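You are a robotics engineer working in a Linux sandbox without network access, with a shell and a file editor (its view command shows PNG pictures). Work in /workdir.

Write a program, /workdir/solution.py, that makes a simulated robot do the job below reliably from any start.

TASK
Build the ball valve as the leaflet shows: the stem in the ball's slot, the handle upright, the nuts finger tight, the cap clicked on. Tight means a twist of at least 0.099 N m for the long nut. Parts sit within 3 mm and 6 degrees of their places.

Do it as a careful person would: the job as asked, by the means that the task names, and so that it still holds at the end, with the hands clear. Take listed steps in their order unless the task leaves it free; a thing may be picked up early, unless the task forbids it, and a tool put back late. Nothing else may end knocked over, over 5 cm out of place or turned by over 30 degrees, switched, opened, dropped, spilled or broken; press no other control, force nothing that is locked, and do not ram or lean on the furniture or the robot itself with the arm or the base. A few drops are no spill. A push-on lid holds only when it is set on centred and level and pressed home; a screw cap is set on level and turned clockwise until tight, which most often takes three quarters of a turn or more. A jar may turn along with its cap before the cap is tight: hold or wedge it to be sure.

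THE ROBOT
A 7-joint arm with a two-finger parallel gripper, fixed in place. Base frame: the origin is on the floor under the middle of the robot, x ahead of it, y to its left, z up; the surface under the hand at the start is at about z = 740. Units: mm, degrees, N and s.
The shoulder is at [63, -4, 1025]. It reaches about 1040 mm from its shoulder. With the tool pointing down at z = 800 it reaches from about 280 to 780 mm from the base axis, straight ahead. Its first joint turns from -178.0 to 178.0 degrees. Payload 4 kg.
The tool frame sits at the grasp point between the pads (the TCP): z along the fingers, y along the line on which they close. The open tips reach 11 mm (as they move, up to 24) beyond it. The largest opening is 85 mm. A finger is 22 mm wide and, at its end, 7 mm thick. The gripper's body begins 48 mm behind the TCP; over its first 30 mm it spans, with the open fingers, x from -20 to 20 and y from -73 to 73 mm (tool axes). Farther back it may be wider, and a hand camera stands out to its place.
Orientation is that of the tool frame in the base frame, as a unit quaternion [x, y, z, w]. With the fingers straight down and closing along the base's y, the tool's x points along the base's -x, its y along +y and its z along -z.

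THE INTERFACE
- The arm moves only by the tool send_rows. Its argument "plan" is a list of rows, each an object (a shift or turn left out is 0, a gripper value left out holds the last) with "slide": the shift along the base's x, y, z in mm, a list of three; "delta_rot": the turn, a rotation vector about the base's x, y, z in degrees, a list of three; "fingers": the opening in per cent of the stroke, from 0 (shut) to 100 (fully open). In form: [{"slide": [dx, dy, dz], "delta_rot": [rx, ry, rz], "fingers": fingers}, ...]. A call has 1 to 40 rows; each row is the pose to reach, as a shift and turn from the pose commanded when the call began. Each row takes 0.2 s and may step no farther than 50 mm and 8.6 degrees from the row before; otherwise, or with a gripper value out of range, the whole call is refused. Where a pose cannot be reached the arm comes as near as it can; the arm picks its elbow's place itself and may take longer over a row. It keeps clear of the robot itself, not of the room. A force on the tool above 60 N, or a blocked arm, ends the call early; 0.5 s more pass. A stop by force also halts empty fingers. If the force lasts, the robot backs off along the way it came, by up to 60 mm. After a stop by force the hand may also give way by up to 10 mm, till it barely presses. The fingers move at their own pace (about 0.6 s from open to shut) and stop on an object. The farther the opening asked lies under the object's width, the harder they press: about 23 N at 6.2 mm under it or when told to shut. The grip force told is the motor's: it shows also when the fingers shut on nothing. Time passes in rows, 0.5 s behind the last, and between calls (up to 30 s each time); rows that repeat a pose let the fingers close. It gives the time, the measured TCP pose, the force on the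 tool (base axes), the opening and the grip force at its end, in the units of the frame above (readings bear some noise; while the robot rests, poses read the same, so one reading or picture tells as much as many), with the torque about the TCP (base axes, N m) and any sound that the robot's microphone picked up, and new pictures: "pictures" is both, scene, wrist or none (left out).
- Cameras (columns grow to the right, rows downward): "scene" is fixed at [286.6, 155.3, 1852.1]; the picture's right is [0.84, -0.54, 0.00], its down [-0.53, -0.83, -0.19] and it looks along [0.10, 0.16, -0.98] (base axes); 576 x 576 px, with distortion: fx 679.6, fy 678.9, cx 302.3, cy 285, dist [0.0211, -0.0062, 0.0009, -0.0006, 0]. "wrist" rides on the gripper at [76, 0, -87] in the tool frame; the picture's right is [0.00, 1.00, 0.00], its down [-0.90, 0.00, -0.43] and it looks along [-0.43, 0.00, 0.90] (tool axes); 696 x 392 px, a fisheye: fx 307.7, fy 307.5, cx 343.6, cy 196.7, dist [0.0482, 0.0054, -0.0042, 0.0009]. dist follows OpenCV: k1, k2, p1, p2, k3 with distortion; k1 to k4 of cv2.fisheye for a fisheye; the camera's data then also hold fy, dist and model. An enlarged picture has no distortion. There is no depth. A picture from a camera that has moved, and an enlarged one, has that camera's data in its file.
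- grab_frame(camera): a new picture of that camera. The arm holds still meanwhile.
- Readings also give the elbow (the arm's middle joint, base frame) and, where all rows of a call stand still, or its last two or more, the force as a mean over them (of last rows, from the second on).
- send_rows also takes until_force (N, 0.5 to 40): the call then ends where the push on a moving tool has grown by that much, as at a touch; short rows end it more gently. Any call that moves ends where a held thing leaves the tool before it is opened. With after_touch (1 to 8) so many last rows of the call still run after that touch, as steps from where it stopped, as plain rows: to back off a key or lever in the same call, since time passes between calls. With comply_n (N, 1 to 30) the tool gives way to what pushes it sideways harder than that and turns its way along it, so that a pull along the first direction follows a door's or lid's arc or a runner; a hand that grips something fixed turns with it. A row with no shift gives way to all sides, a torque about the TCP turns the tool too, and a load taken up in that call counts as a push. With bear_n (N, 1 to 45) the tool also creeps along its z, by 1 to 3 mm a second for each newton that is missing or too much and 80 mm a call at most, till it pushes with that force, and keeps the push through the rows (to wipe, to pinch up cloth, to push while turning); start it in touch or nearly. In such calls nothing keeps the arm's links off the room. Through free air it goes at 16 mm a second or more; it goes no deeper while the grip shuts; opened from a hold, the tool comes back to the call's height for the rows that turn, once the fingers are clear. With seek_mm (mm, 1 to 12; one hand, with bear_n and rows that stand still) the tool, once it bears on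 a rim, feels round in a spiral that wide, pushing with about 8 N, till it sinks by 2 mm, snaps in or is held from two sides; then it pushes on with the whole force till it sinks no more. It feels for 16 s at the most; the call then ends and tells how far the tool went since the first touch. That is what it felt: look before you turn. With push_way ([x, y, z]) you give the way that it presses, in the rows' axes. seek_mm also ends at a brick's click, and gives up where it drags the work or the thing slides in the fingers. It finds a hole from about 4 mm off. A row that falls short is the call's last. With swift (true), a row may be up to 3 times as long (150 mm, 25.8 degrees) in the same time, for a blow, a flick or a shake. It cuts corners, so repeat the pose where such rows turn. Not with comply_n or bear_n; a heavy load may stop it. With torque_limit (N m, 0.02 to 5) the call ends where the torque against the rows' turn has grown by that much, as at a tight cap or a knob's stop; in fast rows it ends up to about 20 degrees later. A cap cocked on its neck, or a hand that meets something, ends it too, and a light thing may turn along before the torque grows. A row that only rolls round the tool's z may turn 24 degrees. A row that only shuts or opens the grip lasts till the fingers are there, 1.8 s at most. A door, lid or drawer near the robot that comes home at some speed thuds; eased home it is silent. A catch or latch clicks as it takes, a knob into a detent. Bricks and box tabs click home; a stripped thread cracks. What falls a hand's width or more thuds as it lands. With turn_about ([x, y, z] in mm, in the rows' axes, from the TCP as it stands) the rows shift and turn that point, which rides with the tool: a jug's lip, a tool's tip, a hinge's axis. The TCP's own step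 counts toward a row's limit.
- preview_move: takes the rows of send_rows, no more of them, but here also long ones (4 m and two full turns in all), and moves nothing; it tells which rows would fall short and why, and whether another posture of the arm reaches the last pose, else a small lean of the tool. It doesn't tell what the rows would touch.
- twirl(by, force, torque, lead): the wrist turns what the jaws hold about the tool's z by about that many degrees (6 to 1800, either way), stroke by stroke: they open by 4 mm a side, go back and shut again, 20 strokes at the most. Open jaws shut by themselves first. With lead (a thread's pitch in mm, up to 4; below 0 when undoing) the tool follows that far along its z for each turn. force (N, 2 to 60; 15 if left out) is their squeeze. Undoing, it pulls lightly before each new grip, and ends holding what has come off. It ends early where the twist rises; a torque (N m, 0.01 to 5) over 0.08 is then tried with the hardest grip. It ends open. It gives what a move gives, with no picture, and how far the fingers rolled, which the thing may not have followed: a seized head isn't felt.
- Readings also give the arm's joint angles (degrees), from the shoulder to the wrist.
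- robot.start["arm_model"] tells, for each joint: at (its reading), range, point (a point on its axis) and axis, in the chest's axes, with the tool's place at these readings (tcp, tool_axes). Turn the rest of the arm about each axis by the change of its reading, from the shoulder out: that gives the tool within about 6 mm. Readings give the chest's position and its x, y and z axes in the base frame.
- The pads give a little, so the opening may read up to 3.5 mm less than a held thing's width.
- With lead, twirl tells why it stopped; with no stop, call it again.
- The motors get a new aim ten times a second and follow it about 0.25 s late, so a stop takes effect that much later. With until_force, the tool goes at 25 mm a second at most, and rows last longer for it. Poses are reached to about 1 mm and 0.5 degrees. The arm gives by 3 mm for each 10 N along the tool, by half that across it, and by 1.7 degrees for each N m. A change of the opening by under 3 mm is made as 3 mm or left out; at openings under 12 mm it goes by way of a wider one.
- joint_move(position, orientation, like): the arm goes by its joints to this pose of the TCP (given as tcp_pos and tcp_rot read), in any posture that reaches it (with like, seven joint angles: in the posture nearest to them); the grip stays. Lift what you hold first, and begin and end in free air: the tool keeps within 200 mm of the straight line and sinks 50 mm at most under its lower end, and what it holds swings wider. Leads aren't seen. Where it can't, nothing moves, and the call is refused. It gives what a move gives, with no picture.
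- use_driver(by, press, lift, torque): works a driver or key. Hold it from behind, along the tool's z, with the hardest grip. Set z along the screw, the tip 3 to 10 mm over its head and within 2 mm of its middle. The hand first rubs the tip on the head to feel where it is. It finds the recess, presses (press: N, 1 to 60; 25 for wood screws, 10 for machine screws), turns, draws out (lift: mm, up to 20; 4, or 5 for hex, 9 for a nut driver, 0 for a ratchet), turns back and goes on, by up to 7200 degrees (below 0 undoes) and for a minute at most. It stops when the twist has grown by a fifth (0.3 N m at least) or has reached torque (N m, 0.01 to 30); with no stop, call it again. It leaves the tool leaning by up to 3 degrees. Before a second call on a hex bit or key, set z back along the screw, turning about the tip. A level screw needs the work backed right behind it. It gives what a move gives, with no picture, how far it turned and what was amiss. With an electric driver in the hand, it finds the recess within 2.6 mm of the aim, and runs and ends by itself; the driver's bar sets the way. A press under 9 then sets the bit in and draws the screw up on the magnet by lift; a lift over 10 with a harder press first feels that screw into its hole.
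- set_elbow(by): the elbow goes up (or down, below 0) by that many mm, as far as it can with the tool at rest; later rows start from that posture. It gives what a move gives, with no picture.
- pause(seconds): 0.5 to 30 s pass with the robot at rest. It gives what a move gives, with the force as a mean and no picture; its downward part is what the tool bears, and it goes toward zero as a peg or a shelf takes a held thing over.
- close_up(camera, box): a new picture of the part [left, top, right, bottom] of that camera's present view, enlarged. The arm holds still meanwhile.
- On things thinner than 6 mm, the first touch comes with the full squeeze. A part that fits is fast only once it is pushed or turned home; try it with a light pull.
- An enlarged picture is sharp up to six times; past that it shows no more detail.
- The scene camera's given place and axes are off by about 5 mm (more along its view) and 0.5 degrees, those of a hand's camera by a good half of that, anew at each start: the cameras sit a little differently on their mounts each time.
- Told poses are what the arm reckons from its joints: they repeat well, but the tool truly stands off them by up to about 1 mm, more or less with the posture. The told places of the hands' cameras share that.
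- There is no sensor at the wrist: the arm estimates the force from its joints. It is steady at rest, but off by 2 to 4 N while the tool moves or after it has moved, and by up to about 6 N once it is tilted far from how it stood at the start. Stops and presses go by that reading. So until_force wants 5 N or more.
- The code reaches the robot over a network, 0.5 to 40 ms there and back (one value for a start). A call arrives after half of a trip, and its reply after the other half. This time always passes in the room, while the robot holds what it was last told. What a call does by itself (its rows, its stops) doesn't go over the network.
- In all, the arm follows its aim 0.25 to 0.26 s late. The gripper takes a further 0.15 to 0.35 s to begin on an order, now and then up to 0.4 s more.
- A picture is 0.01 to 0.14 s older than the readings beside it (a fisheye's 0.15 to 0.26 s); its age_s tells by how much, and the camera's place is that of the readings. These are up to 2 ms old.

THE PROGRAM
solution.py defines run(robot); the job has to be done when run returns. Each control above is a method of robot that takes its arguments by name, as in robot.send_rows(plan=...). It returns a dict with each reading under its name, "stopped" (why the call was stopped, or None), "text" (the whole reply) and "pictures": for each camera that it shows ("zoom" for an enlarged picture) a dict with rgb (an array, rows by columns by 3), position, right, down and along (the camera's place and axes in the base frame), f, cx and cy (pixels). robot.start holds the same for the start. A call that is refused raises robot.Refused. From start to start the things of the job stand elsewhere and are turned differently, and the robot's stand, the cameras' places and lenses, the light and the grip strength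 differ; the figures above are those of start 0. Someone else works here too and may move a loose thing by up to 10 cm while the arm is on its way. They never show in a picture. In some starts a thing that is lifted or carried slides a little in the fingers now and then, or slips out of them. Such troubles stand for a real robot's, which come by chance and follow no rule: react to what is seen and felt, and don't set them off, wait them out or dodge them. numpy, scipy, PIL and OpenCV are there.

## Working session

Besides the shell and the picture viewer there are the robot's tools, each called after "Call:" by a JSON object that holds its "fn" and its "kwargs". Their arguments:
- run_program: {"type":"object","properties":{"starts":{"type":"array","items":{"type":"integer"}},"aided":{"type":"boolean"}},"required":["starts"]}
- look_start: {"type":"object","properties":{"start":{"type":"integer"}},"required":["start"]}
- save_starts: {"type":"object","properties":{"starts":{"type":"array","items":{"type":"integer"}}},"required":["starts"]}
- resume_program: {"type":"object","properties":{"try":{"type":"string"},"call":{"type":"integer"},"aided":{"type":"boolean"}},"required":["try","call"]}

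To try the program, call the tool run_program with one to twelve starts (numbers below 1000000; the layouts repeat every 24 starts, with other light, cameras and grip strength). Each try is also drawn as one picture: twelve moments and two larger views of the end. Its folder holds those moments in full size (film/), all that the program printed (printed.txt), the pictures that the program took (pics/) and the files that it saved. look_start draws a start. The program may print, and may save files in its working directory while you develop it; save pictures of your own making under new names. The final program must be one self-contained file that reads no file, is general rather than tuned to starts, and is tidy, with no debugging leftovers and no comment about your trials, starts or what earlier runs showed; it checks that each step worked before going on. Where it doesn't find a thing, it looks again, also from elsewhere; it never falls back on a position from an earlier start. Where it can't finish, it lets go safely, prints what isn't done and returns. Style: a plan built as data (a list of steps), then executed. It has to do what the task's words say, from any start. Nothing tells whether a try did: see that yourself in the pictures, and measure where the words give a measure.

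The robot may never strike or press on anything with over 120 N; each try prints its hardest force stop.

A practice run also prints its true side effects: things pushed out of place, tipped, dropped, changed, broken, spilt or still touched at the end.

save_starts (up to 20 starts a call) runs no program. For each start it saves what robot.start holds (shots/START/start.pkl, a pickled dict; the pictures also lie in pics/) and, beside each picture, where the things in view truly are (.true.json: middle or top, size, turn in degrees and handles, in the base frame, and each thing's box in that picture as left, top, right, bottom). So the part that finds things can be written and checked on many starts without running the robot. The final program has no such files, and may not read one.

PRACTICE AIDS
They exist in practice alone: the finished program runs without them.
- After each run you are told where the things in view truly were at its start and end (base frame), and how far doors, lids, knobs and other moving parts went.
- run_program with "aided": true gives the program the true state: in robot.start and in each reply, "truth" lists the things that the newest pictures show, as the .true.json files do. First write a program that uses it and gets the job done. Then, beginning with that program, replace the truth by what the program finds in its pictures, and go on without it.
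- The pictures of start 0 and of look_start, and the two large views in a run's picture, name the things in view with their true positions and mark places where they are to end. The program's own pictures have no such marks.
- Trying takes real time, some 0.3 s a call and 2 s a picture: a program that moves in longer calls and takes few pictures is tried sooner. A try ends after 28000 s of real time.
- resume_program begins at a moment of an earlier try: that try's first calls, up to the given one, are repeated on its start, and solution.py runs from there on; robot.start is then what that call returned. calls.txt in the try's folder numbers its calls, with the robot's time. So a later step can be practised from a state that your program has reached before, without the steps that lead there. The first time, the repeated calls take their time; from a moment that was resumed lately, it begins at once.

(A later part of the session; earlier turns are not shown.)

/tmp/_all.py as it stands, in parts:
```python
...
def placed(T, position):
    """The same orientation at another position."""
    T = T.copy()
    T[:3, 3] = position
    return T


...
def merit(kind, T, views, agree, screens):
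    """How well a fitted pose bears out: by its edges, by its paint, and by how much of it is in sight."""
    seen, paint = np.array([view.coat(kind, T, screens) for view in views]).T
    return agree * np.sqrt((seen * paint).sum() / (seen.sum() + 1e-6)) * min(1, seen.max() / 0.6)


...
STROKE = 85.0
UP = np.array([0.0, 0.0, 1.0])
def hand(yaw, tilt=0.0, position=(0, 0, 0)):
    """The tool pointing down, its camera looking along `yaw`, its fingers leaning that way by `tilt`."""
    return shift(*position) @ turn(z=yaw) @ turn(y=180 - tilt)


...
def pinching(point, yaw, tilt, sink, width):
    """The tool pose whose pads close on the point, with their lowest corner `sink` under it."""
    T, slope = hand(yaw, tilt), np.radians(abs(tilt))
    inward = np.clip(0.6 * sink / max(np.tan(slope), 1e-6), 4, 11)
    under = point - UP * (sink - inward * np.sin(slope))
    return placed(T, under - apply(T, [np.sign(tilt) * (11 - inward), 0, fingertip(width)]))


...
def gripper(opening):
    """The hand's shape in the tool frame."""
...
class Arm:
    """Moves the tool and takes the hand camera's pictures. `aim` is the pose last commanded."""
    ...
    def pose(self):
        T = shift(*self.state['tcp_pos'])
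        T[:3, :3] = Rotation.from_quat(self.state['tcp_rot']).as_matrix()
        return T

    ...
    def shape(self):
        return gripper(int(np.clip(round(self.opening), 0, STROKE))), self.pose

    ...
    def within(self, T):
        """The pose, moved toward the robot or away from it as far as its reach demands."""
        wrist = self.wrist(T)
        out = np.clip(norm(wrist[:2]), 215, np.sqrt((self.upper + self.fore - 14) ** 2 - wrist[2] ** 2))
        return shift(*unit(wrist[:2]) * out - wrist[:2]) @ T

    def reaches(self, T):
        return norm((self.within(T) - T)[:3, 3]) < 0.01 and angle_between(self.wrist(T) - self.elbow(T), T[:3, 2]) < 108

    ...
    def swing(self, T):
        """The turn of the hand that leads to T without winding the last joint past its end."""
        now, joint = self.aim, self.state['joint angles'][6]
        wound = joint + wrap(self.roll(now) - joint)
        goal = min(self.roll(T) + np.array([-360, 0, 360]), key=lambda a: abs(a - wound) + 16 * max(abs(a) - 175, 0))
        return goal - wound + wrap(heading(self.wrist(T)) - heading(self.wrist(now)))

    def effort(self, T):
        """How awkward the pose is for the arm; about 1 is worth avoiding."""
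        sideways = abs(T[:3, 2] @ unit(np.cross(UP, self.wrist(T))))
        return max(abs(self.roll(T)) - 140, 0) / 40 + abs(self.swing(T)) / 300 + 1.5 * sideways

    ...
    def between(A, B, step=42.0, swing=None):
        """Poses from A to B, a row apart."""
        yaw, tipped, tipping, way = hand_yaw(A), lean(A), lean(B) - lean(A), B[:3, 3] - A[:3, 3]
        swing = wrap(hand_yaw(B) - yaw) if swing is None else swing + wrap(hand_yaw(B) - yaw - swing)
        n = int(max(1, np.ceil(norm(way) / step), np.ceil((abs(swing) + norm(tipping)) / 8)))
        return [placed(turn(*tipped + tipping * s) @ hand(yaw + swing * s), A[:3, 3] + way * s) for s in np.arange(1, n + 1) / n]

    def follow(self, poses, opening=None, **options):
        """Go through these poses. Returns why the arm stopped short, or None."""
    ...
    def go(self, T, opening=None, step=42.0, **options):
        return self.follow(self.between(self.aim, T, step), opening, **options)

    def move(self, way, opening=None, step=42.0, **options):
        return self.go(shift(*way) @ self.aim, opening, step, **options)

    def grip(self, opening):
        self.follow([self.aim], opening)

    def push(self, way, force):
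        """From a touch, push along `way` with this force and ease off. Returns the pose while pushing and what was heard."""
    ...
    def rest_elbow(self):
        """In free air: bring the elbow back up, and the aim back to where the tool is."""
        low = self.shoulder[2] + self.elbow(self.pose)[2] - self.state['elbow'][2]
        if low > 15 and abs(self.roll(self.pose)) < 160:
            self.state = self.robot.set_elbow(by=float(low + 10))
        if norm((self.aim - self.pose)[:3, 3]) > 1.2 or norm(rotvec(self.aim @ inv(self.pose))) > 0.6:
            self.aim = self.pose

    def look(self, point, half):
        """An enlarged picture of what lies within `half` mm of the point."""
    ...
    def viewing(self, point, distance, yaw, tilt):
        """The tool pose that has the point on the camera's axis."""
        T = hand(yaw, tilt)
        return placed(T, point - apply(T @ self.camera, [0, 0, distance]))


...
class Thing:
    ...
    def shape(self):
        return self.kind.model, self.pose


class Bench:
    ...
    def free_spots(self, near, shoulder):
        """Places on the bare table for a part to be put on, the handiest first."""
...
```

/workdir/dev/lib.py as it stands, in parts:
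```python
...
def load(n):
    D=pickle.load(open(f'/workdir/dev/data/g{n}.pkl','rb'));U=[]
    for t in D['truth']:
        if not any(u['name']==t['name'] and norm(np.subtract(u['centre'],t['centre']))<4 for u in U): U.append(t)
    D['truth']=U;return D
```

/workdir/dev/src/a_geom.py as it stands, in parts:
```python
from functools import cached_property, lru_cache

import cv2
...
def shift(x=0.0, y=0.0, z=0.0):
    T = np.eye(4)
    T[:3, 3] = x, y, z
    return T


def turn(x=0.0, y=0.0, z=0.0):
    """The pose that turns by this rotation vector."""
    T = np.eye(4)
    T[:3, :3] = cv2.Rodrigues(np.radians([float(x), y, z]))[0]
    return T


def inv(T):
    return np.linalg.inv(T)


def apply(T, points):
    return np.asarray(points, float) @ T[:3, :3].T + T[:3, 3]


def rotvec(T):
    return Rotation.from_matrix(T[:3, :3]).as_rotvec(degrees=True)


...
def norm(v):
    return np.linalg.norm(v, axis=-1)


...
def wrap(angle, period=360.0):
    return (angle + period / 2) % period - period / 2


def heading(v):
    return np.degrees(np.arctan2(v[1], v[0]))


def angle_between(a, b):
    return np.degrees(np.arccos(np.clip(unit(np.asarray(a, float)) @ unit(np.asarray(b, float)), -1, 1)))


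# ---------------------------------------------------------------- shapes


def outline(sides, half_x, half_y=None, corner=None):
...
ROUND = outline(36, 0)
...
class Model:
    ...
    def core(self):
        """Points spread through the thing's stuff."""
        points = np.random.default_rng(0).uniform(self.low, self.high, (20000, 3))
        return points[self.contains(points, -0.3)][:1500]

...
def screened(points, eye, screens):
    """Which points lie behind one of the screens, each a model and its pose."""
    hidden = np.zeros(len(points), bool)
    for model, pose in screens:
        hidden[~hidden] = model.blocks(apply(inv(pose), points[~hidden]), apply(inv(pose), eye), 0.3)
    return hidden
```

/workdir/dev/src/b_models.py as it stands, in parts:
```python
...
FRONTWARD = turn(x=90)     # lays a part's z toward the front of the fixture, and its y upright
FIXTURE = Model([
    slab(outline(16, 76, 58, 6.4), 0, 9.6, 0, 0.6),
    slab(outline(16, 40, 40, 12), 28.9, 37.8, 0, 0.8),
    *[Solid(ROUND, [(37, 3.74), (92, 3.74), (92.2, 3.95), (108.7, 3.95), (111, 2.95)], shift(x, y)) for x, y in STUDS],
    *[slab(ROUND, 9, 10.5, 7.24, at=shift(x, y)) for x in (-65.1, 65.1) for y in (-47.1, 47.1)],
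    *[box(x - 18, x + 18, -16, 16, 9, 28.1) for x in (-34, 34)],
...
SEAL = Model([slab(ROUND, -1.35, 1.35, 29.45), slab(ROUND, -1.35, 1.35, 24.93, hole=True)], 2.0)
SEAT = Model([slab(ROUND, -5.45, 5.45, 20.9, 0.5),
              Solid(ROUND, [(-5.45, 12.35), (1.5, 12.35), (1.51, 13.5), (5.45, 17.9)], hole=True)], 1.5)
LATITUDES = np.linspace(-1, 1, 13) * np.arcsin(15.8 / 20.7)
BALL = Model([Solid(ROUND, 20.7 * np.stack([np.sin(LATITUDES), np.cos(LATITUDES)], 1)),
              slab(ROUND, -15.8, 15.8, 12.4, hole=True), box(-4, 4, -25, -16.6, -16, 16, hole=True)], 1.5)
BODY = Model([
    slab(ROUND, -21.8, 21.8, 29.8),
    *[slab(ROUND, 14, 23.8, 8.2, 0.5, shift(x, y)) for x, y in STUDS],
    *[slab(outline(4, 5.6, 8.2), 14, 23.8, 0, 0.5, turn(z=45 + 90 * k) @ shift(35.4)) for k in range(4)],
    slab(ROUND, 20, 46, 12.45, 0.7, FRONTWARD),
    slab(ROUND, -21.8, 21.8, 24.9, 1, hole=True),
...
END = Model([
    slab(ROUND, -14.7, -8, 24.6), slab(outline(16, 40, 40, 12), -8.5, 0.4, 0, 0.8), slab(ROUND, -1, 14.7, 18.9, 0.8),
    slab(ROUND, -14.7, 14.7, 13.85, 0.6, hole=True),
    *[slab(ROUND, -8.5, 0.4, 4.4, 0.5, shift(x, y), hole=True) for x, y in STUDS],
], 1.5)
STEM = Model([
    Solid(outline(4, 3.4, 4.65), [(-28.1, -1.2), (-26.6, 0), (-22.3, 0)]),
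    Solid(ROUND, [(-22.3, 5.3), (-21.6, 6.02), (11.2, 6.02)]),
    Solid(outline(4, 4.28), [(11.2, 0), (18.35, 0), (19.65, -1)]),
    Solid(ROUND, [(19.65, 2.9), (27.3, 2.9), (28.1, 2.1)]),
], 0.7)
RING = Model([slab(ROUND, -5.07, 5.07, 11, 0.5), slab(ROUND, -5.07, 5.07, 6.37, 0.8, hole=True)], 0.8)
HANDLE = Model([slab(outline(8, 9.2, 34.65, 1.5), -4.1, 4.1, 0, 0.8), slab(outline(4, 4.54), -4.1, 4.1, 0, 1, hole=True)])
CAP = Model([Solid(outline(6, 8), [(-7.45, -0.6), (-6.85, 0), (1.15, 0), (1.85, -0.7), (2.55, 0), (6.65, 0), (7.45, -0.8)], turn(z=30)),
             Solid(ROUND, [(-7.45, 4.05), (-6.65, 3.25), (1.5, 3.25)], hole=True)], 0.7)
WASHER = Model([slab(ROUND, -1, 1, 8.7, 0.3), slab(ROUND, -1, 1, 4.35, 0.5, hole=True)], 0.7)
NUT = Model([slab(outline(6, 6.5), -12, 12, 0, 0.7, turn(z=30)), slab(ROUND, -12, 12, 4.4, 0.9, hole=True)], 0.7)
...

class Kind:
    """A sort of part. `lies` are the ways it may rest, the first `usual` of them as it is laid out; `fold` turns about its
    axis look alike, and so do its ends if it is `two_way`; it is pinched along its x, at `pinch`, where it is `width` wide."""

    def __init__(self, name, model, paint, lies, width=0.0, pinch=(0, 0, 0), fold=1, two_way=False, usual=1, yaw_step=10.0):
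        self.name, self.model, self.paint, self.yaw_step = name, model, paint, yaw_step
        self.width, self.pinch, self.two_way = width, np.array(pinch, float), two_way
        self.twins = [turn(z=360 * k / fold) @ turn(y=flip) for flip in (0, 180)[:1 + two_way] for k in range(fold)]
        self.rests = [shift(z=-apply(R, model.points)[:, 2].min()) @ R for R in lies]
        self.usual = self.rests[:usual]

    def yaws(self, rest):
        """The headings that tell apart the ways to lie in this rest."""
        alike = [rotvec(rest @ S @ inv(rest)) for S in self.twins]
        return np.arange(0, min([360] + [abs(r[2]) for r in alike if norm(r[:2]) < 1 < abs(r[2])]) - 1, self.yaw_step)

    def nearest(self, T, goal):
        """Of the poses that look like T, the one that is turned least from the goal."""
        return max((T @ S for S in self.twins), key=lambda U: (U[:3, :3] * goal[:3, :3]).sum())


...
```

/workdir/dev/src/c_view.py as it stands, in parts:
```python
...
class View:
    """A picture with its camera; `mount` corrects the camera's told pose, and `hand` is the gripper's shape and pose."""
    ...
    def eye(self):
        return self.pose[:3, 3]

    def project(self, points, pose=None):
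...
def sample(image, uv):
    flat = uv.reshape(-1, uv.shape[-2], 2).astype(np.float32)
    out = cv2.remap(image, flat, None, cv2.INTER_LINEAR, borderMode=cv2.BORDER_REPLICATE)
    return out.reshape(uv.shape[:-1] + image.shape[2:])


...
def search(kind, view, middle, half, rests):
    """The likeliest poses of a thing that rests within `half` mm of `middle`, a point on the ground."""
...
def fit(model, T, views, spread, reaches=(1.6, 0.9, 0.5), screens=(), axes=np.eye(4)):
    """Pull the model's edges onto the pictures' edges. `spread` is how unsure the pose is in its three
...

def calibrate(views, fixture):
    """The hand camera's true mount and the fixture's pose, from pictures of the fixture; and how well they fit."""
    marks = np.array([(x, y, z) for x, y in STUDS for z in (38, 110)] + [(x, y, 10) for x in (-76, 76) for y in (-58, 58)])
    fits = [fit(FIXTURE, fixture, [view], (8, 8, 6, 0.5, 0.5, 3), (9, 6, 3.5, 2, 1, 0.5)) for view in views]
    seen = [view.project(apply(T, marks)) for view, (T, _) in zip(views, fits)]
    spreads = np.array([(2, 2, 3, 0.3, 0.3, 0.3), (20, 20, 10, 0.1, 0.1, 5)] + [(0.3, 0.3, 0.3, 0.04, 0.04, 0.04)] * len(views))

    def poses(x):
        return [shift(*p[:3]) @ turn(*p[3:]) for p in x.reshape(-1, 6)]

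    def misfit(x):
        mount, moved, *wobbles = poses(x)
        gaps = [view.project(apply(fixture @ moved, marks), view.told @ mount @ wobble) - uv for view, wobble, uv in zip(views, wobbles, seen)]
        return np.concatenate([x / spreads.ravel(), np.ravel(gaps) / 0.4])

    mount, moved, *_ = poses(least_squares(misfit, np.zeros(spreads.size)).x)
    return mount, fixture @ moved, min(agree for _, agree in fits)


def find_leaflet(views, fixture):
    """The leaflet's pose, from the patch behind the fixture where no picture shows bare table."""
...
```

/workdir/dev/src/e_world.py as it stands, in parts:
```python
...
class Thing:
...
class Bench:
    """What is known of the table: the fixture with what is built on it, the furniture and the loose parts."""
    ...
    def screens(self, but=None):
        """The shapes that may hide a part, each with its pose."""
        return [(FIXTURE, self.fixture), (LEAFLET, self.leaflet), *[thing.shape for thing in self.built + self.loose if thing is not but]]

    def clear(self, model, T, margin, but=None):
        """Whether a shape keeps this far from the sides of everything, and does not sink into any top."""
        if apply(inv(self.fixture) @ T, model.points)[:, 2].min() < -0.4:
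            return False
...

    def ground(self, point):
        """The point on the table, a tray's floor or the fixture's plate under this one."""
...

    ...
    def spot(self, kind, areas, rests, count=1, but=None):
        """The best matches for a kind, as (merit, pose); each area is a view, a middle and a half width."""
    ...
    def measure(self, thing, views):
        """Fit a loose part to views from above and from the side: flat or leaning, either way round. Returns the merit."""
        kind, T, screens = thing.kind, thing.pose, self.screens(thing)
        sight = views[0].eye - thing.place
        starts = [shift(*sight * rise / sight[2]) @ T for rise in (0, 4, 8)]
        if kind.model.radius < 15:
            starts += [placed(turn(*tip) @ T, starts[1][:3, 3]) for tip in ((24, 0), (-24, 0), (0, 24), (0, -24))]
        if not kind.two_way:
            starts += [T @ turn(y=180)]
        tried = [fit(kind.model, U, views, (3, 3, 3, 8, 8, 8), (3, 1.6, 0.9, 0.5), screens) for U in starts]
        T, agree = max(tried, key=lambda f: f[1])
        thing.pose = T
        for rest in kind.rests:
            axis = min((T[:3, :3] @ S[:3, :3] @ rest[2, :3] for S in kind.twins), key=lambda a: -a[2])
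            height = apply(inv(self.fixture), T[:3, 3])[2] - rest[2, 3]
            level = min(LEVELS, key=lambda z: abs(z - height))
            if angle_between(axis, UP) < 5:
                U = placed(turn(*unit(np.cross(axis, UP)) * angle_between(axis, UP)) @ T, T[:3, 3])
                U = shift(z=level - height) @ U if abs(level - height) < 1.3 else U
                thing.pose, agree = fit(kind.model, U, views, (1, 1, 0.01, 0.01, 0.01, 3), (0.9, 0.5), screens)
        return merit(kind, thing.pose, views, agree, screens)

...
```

```bash
cd /workdir/dev/src; python3 - <<'E'
s=open('a_geom.py').read()
s=s.replace("from functools import cached_property, lru_cache\n","from collections import Counter, namedtuple\nfrom functools import cached_property, lru_cache\nfrom itertools import product\n")
open('a_geom.py','w').write(s)
s=open('b_models.py').read()
s=s.replace("""(5.45, 17.9)], hole=True)], 1.5)
""","""(5.45, 17.9)], hole=True)], 1.5)
SEAT.crease &= abs(norm(SEAT.points[:, :2]) - 15.7) > 3     # the white cup's own edges hardly show
""")
i=s.index("class Kind:")
s=s[:i]+'''# A way to pinch a part: along the x of `frame`, where it is `width` wide, with the fingertips `sink` under that frame.
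Hold = namedtuple('Hold', 'frame width sink cost', defaults=[0.0])


class Kind:
    """A sort of part. `lies` are the ways it may rest, the first `usual` of them as it is laid out; `fold` turns about its
    axis look alike, and so do its ends if it is `two_way`; `mixups` are poses that a first look may not tell from the
    true one; `least` is the merit that a close look must reach."""

    def __init__(self, name, model, paint, lies, holds=(), fold=1, two_way=False, usual=1, mixups=(), least=0.4, yaw_step=10.0):
        self.name, self.model, self.paint, self.holds = name, model, paint, holds
        self.fold, self.mixups, self.least, self.yaw_step = fold, mixups, least, yaw_step
        self.twins = [turn(z=360 * k / fold) @ turn(y=flip) for flip in (0, 180)[:1 + two_way] for k in range(fold)]
        self.rests = [shift(z=-apply(R, model.points)[:, 2].min()) @ R for R in lies]
        self.usual = self.rests[:usual]

    def yaws(self, rest):
        """The headings that tell apart the ways to lie in this rest."""
        alike = [rotvec(rest @ S @ inv(rest)) for S in self.twins]
        return np.arange(0, min([360] + [abs(r[2]) for r in alike if norm(r[:2]) < 1 < abs(r[2])]) - 1, self.yaw_step)

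    def nearest(self, T, goal):
        """Of the poses that look like T, the one that is turned least from the goal."""
        return max((T @ S for S in self.twins), key=lambda U: (U[:3, :3] * goal[:3, :3]).sum())

    def upward(self, T, rest):
        """Where the side of a part at T points that is on top in this rest."""
        return max(((T @ S)[:3, :3] @ rest[2, :3] for S in self.twins), key=lambda axis: axis[2])


UPRIGHT, UPTURNED = np.eye(4), turn(x=180)
ANY = 36
BASE = Kind('fixture', FIXTURE, 'blue', [UPRIGHT], fold=2)
KINDS = {kind.name: kind for kind in [      # in the order of the search: what is found hides what only looks like a later kind
    Kind('body', BODY, 'steel', [UPRIGHT, UPTURNED], [Hold(shift(), 59.6, 2)], least=0.35),
    Kind('end', END, 'steel', [UPRIGHT, UPTURNED], [Hold(shift(z=7.5) @ turn(z=a), 37.8, 5.2, a / 30) for a in (0, 15, 75)], 4),
    Kind('seat', SEAT, 'steel', [UPRIGHT, UPTURNED], [Hold(shift(), 41.8, 0)], ANY, usual=2, mixups=[UPTURNED]),
    Kind('seal', SEAL, 'teal', [UPRIGHT], [Hold(shift(25.9), 7, 1.35)], ANY, True),
    Kind('ball', BALL, 'steel', [UPRIGHT], [Hold(turn(z=a), 41.4, 6, abs(a) / 30) for a in range(-75, 91, 15)],
         two_way=True, least=0.17, yaw_step=360),
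    Kind('stem', STEM, 'steel', [FRONTWARD], [Hold(shift(z=15) @ turn(z=a), 12, 2.5) for a in range(-80, 91, 10)]
         + [Hold(turn(y=90) @ turn(x=a), 56.2, 4, 2) for a in (0,)], 2, mixups=[turn(z=a) for a in range(30, 180, 30)]),
    Kind('handle', HANDLE, 'red', [FRONTWARD, UPRIGHT, turn(y=90)],
         [Hold(shift(z=7.5), 18.4, 6.7), Hold(shift(), 18.4, 3.7, 1), Hold(turn(z=90), 69.3, 6, 2)], 2, True),
    Kind('ring', RING, 'brass', [FRONTWARD, UPRIGHT], [Hold(shift(z=7), 22, 7.5), Hold(shift(), 22, 4.6, 1)], ANY, True),
    Kind('washer', WASHER, 'steel', [UPRIGHT], [Hold(shift(y=y), 17.4, 1.1, y / 4) for y in (0, 4, 7)], ANY, True),
    Kind('nut', NUT, 'steel', [FRONTWARD, UPRIGHT],
         [Hold(turn(z=90), 13, -2), Hold(shift(z=5), 15, 5.5, 1), Hold(turn(y=90), 24, 4, 3)], 6, True),
    Kind('cap', CAP, 'black', [FRONTWARD, UPRIGHT, UPTURNED],
         [Hold(shift(z=5), 18.5, 6), Hold(turn(z=90), 16, 5, 1), Hold(turn(y=90), 14.9, 5, 3)], 6, mixups=[UPTURNED], least=0.3),
]}
'''
s=s.replace("""
         + [Hold(turn(y=90) @ turn(x=a), 56.2, 4, 2) for a in (0,)], 2,""","""
         + [Hold(turn(y=90), 56.2, 4, 2)], 2,""")
open('b_models.py','w').write(s)

s=open('e_world.py').read()
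s=s.replace("""        if not kind.two_way:
            starts += [T @ turn(y=180)]
""","""        starts += [T @ other for other in kind.mixups]
""")
s=s.replace("""            axis = min((T[:3, :3] @ S[:3, :3] @ rest[2, :3] for S in kind.twins), key=lambda a: -a[2])
""","""            axis = kind.upward(T, rest)
""")
open('e_world.py','w').write(s)
E
cat > f_job.py <<'E'


# ---------------------------------------------------------------- getting about, and finding things

TABLE = 740.0
TILTS = (0, 10, -10, 20, -20, 30, -30, 40, -40, 50, -50)
SURVEY = [(0, -110), (-280, -110), (-280, 110), (0, 110), (280, 110), (280, -110)]


class Setback(Exception):
    """Something went wrong, and the step starts afresh."""


class Scout:
    """Moves the arm about the bench without touching anything, and finds out what lies where."""

    def __init__(self, robot):
        self.robot, self.arm = robot, Arm(robot)
        self.bench = None
        self.held, self.grip = None, None       # the part in the hand, with its pose in the tool frame; how it was taken
        self.missing = Counter()                # the parts that are not built in yet
        self.mirages = []                       # where a closer look did not bear out a part
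        self.surveys = 0

    def free(self, T, opening, margin, but=None):
        return self.arm.reaches(T) and self.bench.clear(gripper(round(min(opening, STROKE))), T, margin, but)

    def route(self, goal, opening):
        """Poses that lead up, across and down to the goal, as low as is safe."""
        arm, bench = self.arm, self.bench
        shapes = [(gripper(round(opening)), np.eye(4))] + ([self.held.shape] if self.held else [])

        def raised(T, height):
            low = min(apply(T @ G, model.points)[:, 2].min() for model, G in shapes)
            return arm.within(shift(z=max(TABLE + height - low, 0)) @ T)

        def in_front(T):
            return shift(*bench.fixture[:3, 1] * min(-20 - apply(inv(bench.fixture), T[:3, 3])[1], 0)) @ T

        for height, detour in [*product((60, 95, 135, 160, 200), (False, True)), (285, False)] if bench else [(285, False)]:
            A, B = raised(arm.aim, height), raised(goal, height)
            C, D = (in_front(A), in_front(B)) if detour else (A, B)
            across = [raised(T, height) for T in arm.between(A, C) + arm.between(C, D, 38, arm.swing(goal)) + arm.between(D, B)]
            if bench and all(bench.clear(model, T @ G, 10) for T in across[::-1] for model, G in shapes):
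                break
        poses = [arm.aim]
        for T in [A, *across, goal]:
            if not alike(T, poses[-1], 0.05, 0.05):
                poses += arm.between(poses[-1], T, 48)
        return poses[1:]

    def travel(self, goal, opening=None):
        arm = self.arm
        for _ in range(3):
            why = arm.follow(self.route(goal, arm.opening if opening is None else opening) or [goal], opening)
            self.check_hold()
            if why and 'force' in why:
                raise Setback('the hand met something on its way')
            arm.rest_elbow()
            if alike(arm.pose, goal, 3, 2):
                return
        raise Setback('the arm did not get there')

    def check_hold(self):
        if self.held and self.arm.opening < max(self.grip.width - 4.5, 2.5):
            name = self.held.kind.name
            self.held = None
            raise Setback(f'the {name} slipped out of the fingers')

    def peek(self, point, half, slant, facing=None, but=None):
        """A picture of what lies within `half` mm of the point: `slant` degrees off the vertical, toward `facing` if it can be."""
        arm, near, options = self.arm, max(195, 2.6 * half), []
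        for yaw, tilt, back in product(range(0, 360, 30), (-55, -40, -25.5, -10, 0, 10, 20), (0, 60, 140)):
            T = arm.within(arm.viewing(point, near + back, heading(self.bench.fixture[:3, 1]) + yaw, tilt))
            camera = T @ arm.camera
            sight = point - camera[:3, 3]
            askew = 0 if facing is None else abs(wrap(heading(sight) - facing))
            options.append((arm.effort(T) + abs(angle_between(sight, -UP) - slant) / 8 + abs(norm(sight) - near) / 100
                            + angle_between(sight, camera[:3, 2]) / 15 + askew / 12, T))
        marks = point + np.c_[np.r_[ROUND[0][::3] * 0.6, ROUND[0][::6] * 0.2] * half, np.zeros(18)]
        marks = apply(but.pose, but.kind.model.core[:40]) if but else marks
        best = np.inf, None
        for cost, T in sorted(options, key=lambda o: o[0]):
            if cost < best[0] and self.free(T, STROKE, 15):
                cost += 8 * screened(marks, (T @ arm.camera)[:3, 3], [(gripper(round(STROKE)), T), *self.bench.screens(but)]).mean()
                best = min(best, (cost, T), key=lambda o: o[0])
        if best[1] is None:
            raise Setback('there is no place to look from')
        self.travel(best[1], STROKE)
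        return arm.look(point, half)

    def find_fixture(self):
        """The fixture's rough pose, with its y away from the robot; sought in the first pictures, then along an arc."""
        arm = self.arm
        views = [View(picture) for picture in self.robot.start['pictures'].values()]
        for bearing in (None, 0, 50, -50, 100, -100):
            if bearing is not None:
                self.travel(arm.within(arm.viewing(apply(turn(z=bearing), [550, 0, TABLE]), 450, bearing, -25.5)), STROKE)
                views = [View(self.robot.grab_frame(camera=name)['pictures'][name]) for name in ('wrist', 'scene')]
            found = [f for view in views for f in search(BASE, view, np.array([0, 0, TABLE]), 900, BASE.rests)]
            places = [T[:3, 3] for _, T in sorted(found, key=lambda f: -f[0]) if 300 < norm((T[:3, 3] - arm.shoulder)[:2]) < 800]
            for place in places[:2]:
                self.travel(arm.within(arm.viewing(place, 430, heading(place - arm.shoulder), -25.5)), STROKE)
                view = arm.look(place, 170)
                fits = [fit(FIXTURE, T, [view], (8, 8, 1, 0.1, 0.1, 5), (8, 5, 3, 1.5, 0.9))
                        for _, T in search(BASE, view, place, 110, BASE.rests)[:3]]
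                T, agree = max(fits, key=lambda f: f[1], default=(None, 0))
                if agree > 0.4:
                    return T if T[:3, 1] @ (T[:3, 3] - arm.shoulder) > 0 else T @ turn(z=180)
        raise Setback('the fixture was not found')

    def set_up(self):
        """Find the fixture, and learn from it how the hand's camera sits on its mount."""
        arm, self.bench = self.arm, None
        arm.mount = np.eye(4)
        fixture = self.find_fixture()
        self.bench, middle, views = Bench(fixture), apply(fixture, [0, 0, 50]), []
        for yaw, tilt in ((0, 0), (90, 0), (180, 0), (180, -25)):
            self.travel(arm.within(arm.viewing(middle, 240, heading(fixture[:3, 1]) + yaw, tilt)), STROKE)
            views.append(arm.look(middle, 85))
        arm.mount, self.bench.fixture, agree = calibrate(views, fixture)
        if agree < 0.4:
            raise Setback('the pictures of the fixture do not agree')
        self.survey()

    def survey(self):
        """Look the whole table over for the missing parts, each time from other places."""
        arm, bench, views = self.arm, self.bench, []
        x0, y0, yaw = [(0, 0, 180), (60, 45, 90), (-60, -45, 0), (-60, 45, 270), (60, -45, 180)][self.surveys % 5]
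        for x, y in SURVEY:
            point = apply(bench.fixture, [x + x0, y + y0, 0])
            self.travel(arm.within(arm.viewing(point, 420, heading(bench.fixture[:3, 1]) + yaw, -25.5)), STROKE)
            views.append(arm.look(point, 195))
        self.surveys += 1
        bench.leaflet, bench.loose = find_leaflet(views, bench.fixture), []
        areas = [(view, np.r_[view.eye[:2], TABLE + 3], 175) for view in views]
        for name, kind in KINDS.items():
            count = self.missing[name]
            found = bench.spot(kind, areas, kind.usual if self.surveys == 1 else kind.rests, count) if count else []
            found = [(score / (1 + sum(k is kind and norm(T[:3, 3] - place) < 12 for k, place in self.mirages)), T) for score, T in found]
            bench.loose += [Thing(kind, T) for score, T in sorted(found, key=lambda f: -f[0])[:count] if score > kind.least / 2]

    def locate(self, thing):
        """Measure a part at or near the place where it is believed to be. Returns whether it is there."""
        kind, bench = thing.kind, self.bench
        close = kind.model.radius + 16
        for half in (close, close + 115, close):
            top = self.peek(thing.place, half, 0, but=thing)
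            found = bench.spot(kind, [(top, bench.ground(thing.place), half - kind.model.radius + 5)], kind.rests, but=thing)
            if found and found[0][0] > 0.7 * kind.least:
                believed, thing.pose = thing.pose, found[0][1]
                if half > close:
                    continue
                if bench.measure(thing, [top, self.peek(thing.place, close, 38, but=thing)]) > kind.least:
                    return True
                thing.pose = believed
            if half > close:
                break
        self.mirages.append((kind, thing.place))
        bench.loose.remove(thing)
        return False

    def find_slot(self, ball):
        """Turn the ball's pose to where its slot is, which shows only from its own side. Returns whether it was seen."""
        facing = heading(ball.place - self.arm.shoulder)
        for turned in (0, 90, -90, 180, 45, -135):
            view = self.peek(ball.place, 35, 40, facing + turned, ball)
            ball.pose, contrast = slot_in(view, ball.pose)
            if contrast > 0.5:
                if abs(wrap(heading(ball.place - view.eye) - heading(ball.pose[:3, 1]))) > 35:
                    view = self.peek(ball.place, 35, 40, heading(ball.pose[:3, 1]), ball)
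                    ball.pose, contrast = slot_in(view, ball.pose)
                return contrast > 0.5
        return False
E
cat >> a_geom.py <<'E'
E
python3 - <<'E'
s=open('/workdir/dev/src/a_geom.py').read()
s=s.replace('''

# ---------------------------------------------------------------- shapes''','''

def alike(A, B, mm, degrees):
    return norm((A - B)[:3, 3]) < mm and norm(rotvec(A @ inv(B))) < degrees


# ---------------------------------------------------------------- shapes''')
open('/workdir/dev/src/a_geom.py','w').write(s)
s=open('/workdir/dev/src/c_view.py').read()
s=s.replace('''def calibrate(''','''def slot_in(view, T):
    """The ball's pose, turned to the darkest upright stripe on its near side; and how much darker than both flanks that is."""
    x, z = (a.ravel() for a in np.meshgrid([-1, 0, 1], np.linspace(-6, 9, 12)))
    stripes = [np.stack([u, -np.sqrt(20.7 ** 2 - u ** 2 - z ** 2), z], 1) for u in (3 * x, x - 5.5, x + 5.5)]
    ahead = heading(apply(inv(T), view.eye)) + 90
    poses = [T @ turn(z=ahead + yaw) for yaw in np.arange(-56, 57.0)]
    light = np.log(view.rgb.mean(2) + 4)
    slot, left, right = (sample(light, view.project(np.stack([apply(U, stripe) for U in poses]))).mean(1) for stripe in stripes)
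    best = (np.minimum(left, right) - slot).argmax()
    T, _ = fit(BALL, poses[best], [view], (0.5, 0.5, 0.01, 0.01, 0.01, 4), (0.9, 0.5))
    return T, min(left[best], right[best]) - slot[best]


def calibrate(''')
open('/workdir/dev/src/c_view.py','w').write(s)
E
cd ..; cat > t15.py <<'E'
from lib import *
import time
st=pickle.load(open('stations.pkl','rb'));cal=pickle.load(open('data/cal.pkl','rb'))
for n in range(24):
    D=load(n);t=time.time();F=cal[n][1];line=f'{n} '
    for name,p in D['start']['pictures'].items():
        f=search(BASE,View(p),np.array([0,0,740.]),900,BASE.rests)
        f=[(s,T) for s,T in f if 300<norm(T[:2,3]-[60,0])<800]
        line+=name+' '+' '.join(f'{s:.2f}@{norm(T[:2,3]-F[:2,3]):.0f}' for s,T in f[:3])+' | '
    print(line,round(time.time()-t,1))
E
python3 t15.py
```

```text
0 scene 0.42@7 0.29@310 | wrist 0.26@15 |  1.8
1 scene 0.34@2 | wrist 0.27@13 |  1.7
2 scene 0.34@14 0.26@77 | wrist 0.31@9 |  1.7
3 scene 0.35@3 | wrist 0.33@962 0.32@941 |  1.6
4 scene 0.43@14 0.31@268 0.27@183 | wrist  |  1.6
5 scene 0.37@5 | wrist 0.26@8 |  1.5
6 scene 0.45@4 0.29@244 0.25@389 | wrist  |  1.6
7 scene 0.42@8 | wrist  |  1.7
8 scene 0.33@12 0.33@34 0.27@64 | wrist  |  1.7
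9 scene 0.45@4 0.25@214 | wrist 0.34@11 |  1.6
10 scene 0.37@18 0.30@73 | wrist 0.26@16 |  1.8
11 scene 0.41@6 0.28@72 | wrist 0.28@4 |  1.5
12 scene 0.35@4 0.27@359 0.26@67 | wrist 0.27@9 |  1.8
13 scene 0.47@9 0.29@303 0.27@316 | wrist  |  1.7
14 scene 0.34@16 0.29@51 | wrist 0.27@6 0.25@81 |  1.6
15 scene 0.33@20 0.32@32 | wrist 0.26@12 |  1.8
16 scene 0.38@7 0.30@61 | wrist 0.27@6 |  1.5
17 scene 0.43@8 | wrist  |  1.7
18 scene 0.35@16 0.25@67 | wrist 0.27@80 0.26@9 |  1.9
19 scene 0.38@4 | wrist 0.27@15 |  1.7
20 scene 0.38@4 0.27@225 | wrist 0.29@16 |  1.7
21 scene 0.43@6 0.25@255 | wrist 0.29@9 |  1.8
22 scene 0.38@6 | wrist  |  1.7
23 scene 0.41@21 0.28@47 | wrist 0.30@10 |  1.8
```

```bash
cd /workdir/dev/src; cat > g_build.py <<'E'


# ---------------------------------------------------------------- handling the parts

# The tool pose that takes a part, the part's pose in the tool frame, its width there, and the opening to come and go with.
Grip = namedtuple('Grip', 'pose carry width opening')
ROOMS = ((10, 2.5), (7, 1.5), (5, 0.6))         # how much wider than a part the fingers open, and how far they keep off all else
NUDGES = ((0, 0), (0, 0), (0.9, 0), (-0.9, 0), (0, 0.9), (0, -0.9), (1.3, 1.3), (-1.3, -1.3), (1.3, -1.3), (-1.3, 1.3))


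class Handler(Scout):
    """Picks parts up, sets them aside and fits them."""

    def grips(self, thing, holds):
        """All ways to pinch the part that are within reach, each with its cost."""
        for hold, S in product(holds, thing.kind.twins):
            U = thing.pose @ S @ hold.frame
            for side, tilt in product((90, -90), TILTS) if abs(U[2, 0]) < 0.1 else ():
                H = pinching(U[:3, 3], heading(U[:3, 0]) + side, tilt, hold.sink, hold.width)
                if self.arm.reaches(H):
                    yield hold.cost + abs(tilt) / 20 + self.arm.effort(H), Grip(H, inv(H) @ thing.pose @ S, hold.width, None)

    def roomy(self, T, width, room, but):
        """Whether the fingers can come to this pose, or leave it, and close on a part."""
        gap, margin = room
        return (self.free(T, width + gap, margin, but) and self.free(T, width, margin, but)
                and all(self.free(T @ shift(z=-back), width + gap, margin, but) for back in (20, 45)))

    def choose(self, thing, options, placing):
        """The cheapest of the grips that has room, and for which `placing` finds a pose to let go in."""
        options = sorted(options, key=lambda o: o[0])
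        for room in ROOMS:
            places, tests = {}, 0
            for _, grip in options:
                key = (grip.carry.round(1) + 0.0).tobytes()
                if places.get(key, True) is None or tests > 150:
                    continue
                tests += 1
                if self.roomy(grip.pose, grip.width, room, thing):
                    places[key] = placing(grip, room)
                    if places[key] is not None:
                        return grip._replace(opening=grip.width + room[0]), places[key]
        return None

    def plan_fit(self, thing, step):
        """A grip with which the part can go straight to its place, and that place; or None."""
        kind, goal, way = thing.kind, self.bench.fixture @ step.goal, self.bench.fixture[:3, :3] @ step.way
        holds = [hold if step.sink is None else hold._replace(sink=step.sink) for hold in kind.holds if hold.cost < 3.1]

        def leaning(grip):
            return angle_between((goal @ inv(grip.carry))[:3, 2], -UP)

        def placing(grip, room):
            goals = [goal @ S for S in kind.twins[:kind.fold]]
            goals = [Q for Q in goals if angle_between((Q @ inv(grip.carry))[:3, 2], -UP) < leaning(grip) + 3]
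            for Q in sorted(goals, key=lambda Q: self.arm.effort(Q @ inv(grip.carry)) + step.dislike(inv(self.bench.fixture) @ Q @ inv(grip.carry))):
                poses = [shift(*-way * back) @ Q @ inv(grip.carry) for back in np.linspace(step.short, step.stops[0], 4)]
                if all(self.free(T, grip.width + room[0], room[1], thing) for T in poses):
                    return Q
            return None

        options = [(cost + leaning(grip) / 15 + step.dislike(step.goal @ inv(grip.carry)) * (kind.fold < 4), grip)
                   for cost, grip in self.grips(thing, holds) if leaning(grip) < step.lean]
        return self.choose(thing, options, placing)

    def plan_aside(self, thing, wanted):
        """A grip, and a pose on the bare table to put the part in: lying as `wanted` if one turn of the hand does that."""
        kind, arm, options = thing.kind, self.arm, []
        spots = self.bench.free_spots(thing.place, arm.shoulder)[:5]

        def tilts(grip):
            """The hand's tilts that make the part lie well, each with its cost; the last leaves it as it was."""
            found = [(0 if angle_between(kind.upward(wanted, rest), UP) < 5 else 3, grip.carry[:3, :3] @ S[:3, :3] @ rest[2, :3])
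                     for rest in kind.rests for S in kind.twins[::max(kind.fold // 2, 1)]] + [(6, grip.pose[2, :3])]
            found = [(cost, np.degrees(np.arctan2(-up[0], -up[2]))) for cost, up in found if abs(up[1]) < 0.12]
            return sorted((cost + abs(tilt) / 30 + (tilt > 30), round(tilt, 1)) for cost, tilt in found if abs(tilt) < 56)

        def placing(grip, room):
            cheapest = tilts(grip)[0][0]
            for tilt, spot in product(dict.fromkeys(tilt for cost, tilt in tilts(grip) if cost < cheapest + 1), spots):
                poses = [hand(yaw, tilt) @ grip.carry for yaw in range(0, 360, 30)]
                poses = [placed(Q, spot - UP * (apply(Q, kind.model.points)[:, 2].min() - Q[2, 3])) for Q in poses]
                for Q in sorted(poses, key=lambda Q: arm.effort(Q @ inv(grip.carry)))[:4]:
                    if self.roomy(Q @ inv(grip.carry), grip.width, room, thing) and self.bench.clear(kind.model, Q, 5, thing):
                        return Q
            return None

        for cost, grip in self.grips(thing, kind.holds):
            options.append((cost + tilts(grip)[0][0], grip))
        return self.choose(thing, options, placing)

    def pick(self, thing, grip):
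        """Take the part, after a last look from just over it."""
        arm, kind, screens = self.arm, thing.kind, self.bench.screens(thing)
        self.travel(grip.pose @ shift(z=-45), grip.opening)
        view = arm.look(thing.place, kind.model.radius + 14)
        T, agree = fit(kind.model, thing.pose, [view], (2, 2, 0.02, 0.02, 0.02, 1), (3, 1.6, 0.9, 0.5), screens)
        if merit(kind, T, [view], agree, screens) < 0.6 * kind.least or not alike(T, thing.pose, 4, 8):
            raise Setback(f'the {kind.name} has been moved')
        pose, thing.pose = T @ inv(thing.pose) @ grip.pose, T
        arm.go(pose @ shift(z=-45))
        arm.go(pose, step=5, until_force=9)
        if not alike(arm.pose, pose, 2, 2):
            arm.go(pose @ shift(z=-45))
            raise Setback(f'the fingers met something beside the {kind.name}')
        arm.grip(0)
        if abs(arm.opening - grip.width + 0.5) > 3.5:
            arm.grip(max(grip.opening, arm.opening + 5))
            arm.go(pose @ shift(z=-45))
            raise Setback(f'the fingers did not close on the {kind.name}')
        carry = inv(arm.pose) @ pose @ grip.carry
        carry[1, 3] = grip.carry[1, 3]
        self.bench.loose.remove(thing)
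        self.held, self.grip = Thing(kind, carry), grip
        arm.move(UP * 25, step=13)
        self.check_hold()

    def let_go(self):
        """Open, and draw the fingers back. Returns the part, where it was let go."""
        arm, thing = self.arm, Thing(self.held.kind, self.arm.pose @ self.held.pose)
        self.held = None
        arm.grip(self.grip.opening)
        arm.go(arm.aim @ shift(z=-45), step=15)
        return thing

    def put_down(self, pose):
        tool = pose @ inv(self.held.pose)
        self.travel(shift(z=25) @ tool)
        self.arm.go(shift(z=-1.5) @ tool, step=3, until_force=6)
        self.bench.loose.append(self.let_go())

    def line_up(self, step, goal):
        """From a picture of both, correct where the held part is and where it is to go. Returns that place."""
        arm, bench, kind = self.arm, self.bench, self.held.kind
        T = arm.pose @ self.held.pose
        view = arm.look(T[:3, 3], max(kind.model.radius + 16, 50))
        firm, slid = (fit(kind.model, T, [view], spread, reaches, bench.screens(), arm.pose) for spread, reaches in (
            ((1, 0.3, 0.03, 0.5, 0.5, 1), (2, 1, 0.5)), ((4, 1, 4, 3, 8, 3), (7, 4, 2, 1, 0.5))))
        T, agree = slid if slid[1] > firm[1] + 0.1 or not alike(firm[0], T, 1.5, 4) else firm
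        if agree < 0.5 * kind.least:
            raise Setback(f'the {kind.name} does not sit in the fingers as it should')
        self.held.pose = inv(arm.pose) @ T
        onto = next((thing for thing in bench.built if thing.kind.name == step.onto), Thing(BASE, bench.fixture))
        screens = [shape for shape in bench.screens() if shape[0] is not onto.kind.model] + [(kind.model, T)]
        seen, agree = fit(onto.kind.model, onto.pose, [view], (1, 1, 0.03, 0.01, 0.01, 0.1), (1.6, 0.9, 0.5), screens)
        return seen @ inv(onto.pose) @ goal if agree > 0.2 and alike(seen, onto.pose, 2.5, 2) else goal

    def insert(self, step, goal):
        """Bring the held part to its place. It is still held afterwards."""
        arm, axes = self.arm, self.bench.fixture[:3, :3]
        way = axes @ step.way
        sideways = np.array([axes[:, 0], np.cross(way, axes[:, 0])])

        def at(place, back):
            return shift(*-way * back) @ place @ inv(self.held.pose)

        self.travel(at(goal, step.stops[0]))
        for stop in step.stops[1:]:
            arm.go(at(place := self.line_up(step, goal), step.stops[0]))
            arm.go(at(place, stop), step=5, until_force=8)
            self.check_hold()
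        for nudge in NUDGES:
            place = shift(*nudge @ sideways) @ self.line_up(step, goal)
            arm.go(at(place, step.stops[-1]), step=5)
            arm.go(at(place, -step.past), step=2, until_force=8)
            if step.force and (place - arm.pose @ self.held.pose)[:3, 3] @ way < step.short + step.slack:
                deepest, heard = arm.push(way, step.force)
            self.check_hold()
            if (place - arm.pose @ self.held.pose)[:3, 3] @ way < step.short + step.slack:
                return
            arm.go(at(place, step.stops[-1]), step=5)
        raise Setback(f'the {self.held.kind.name} does not go in')
E
```

```text
(no output)
```

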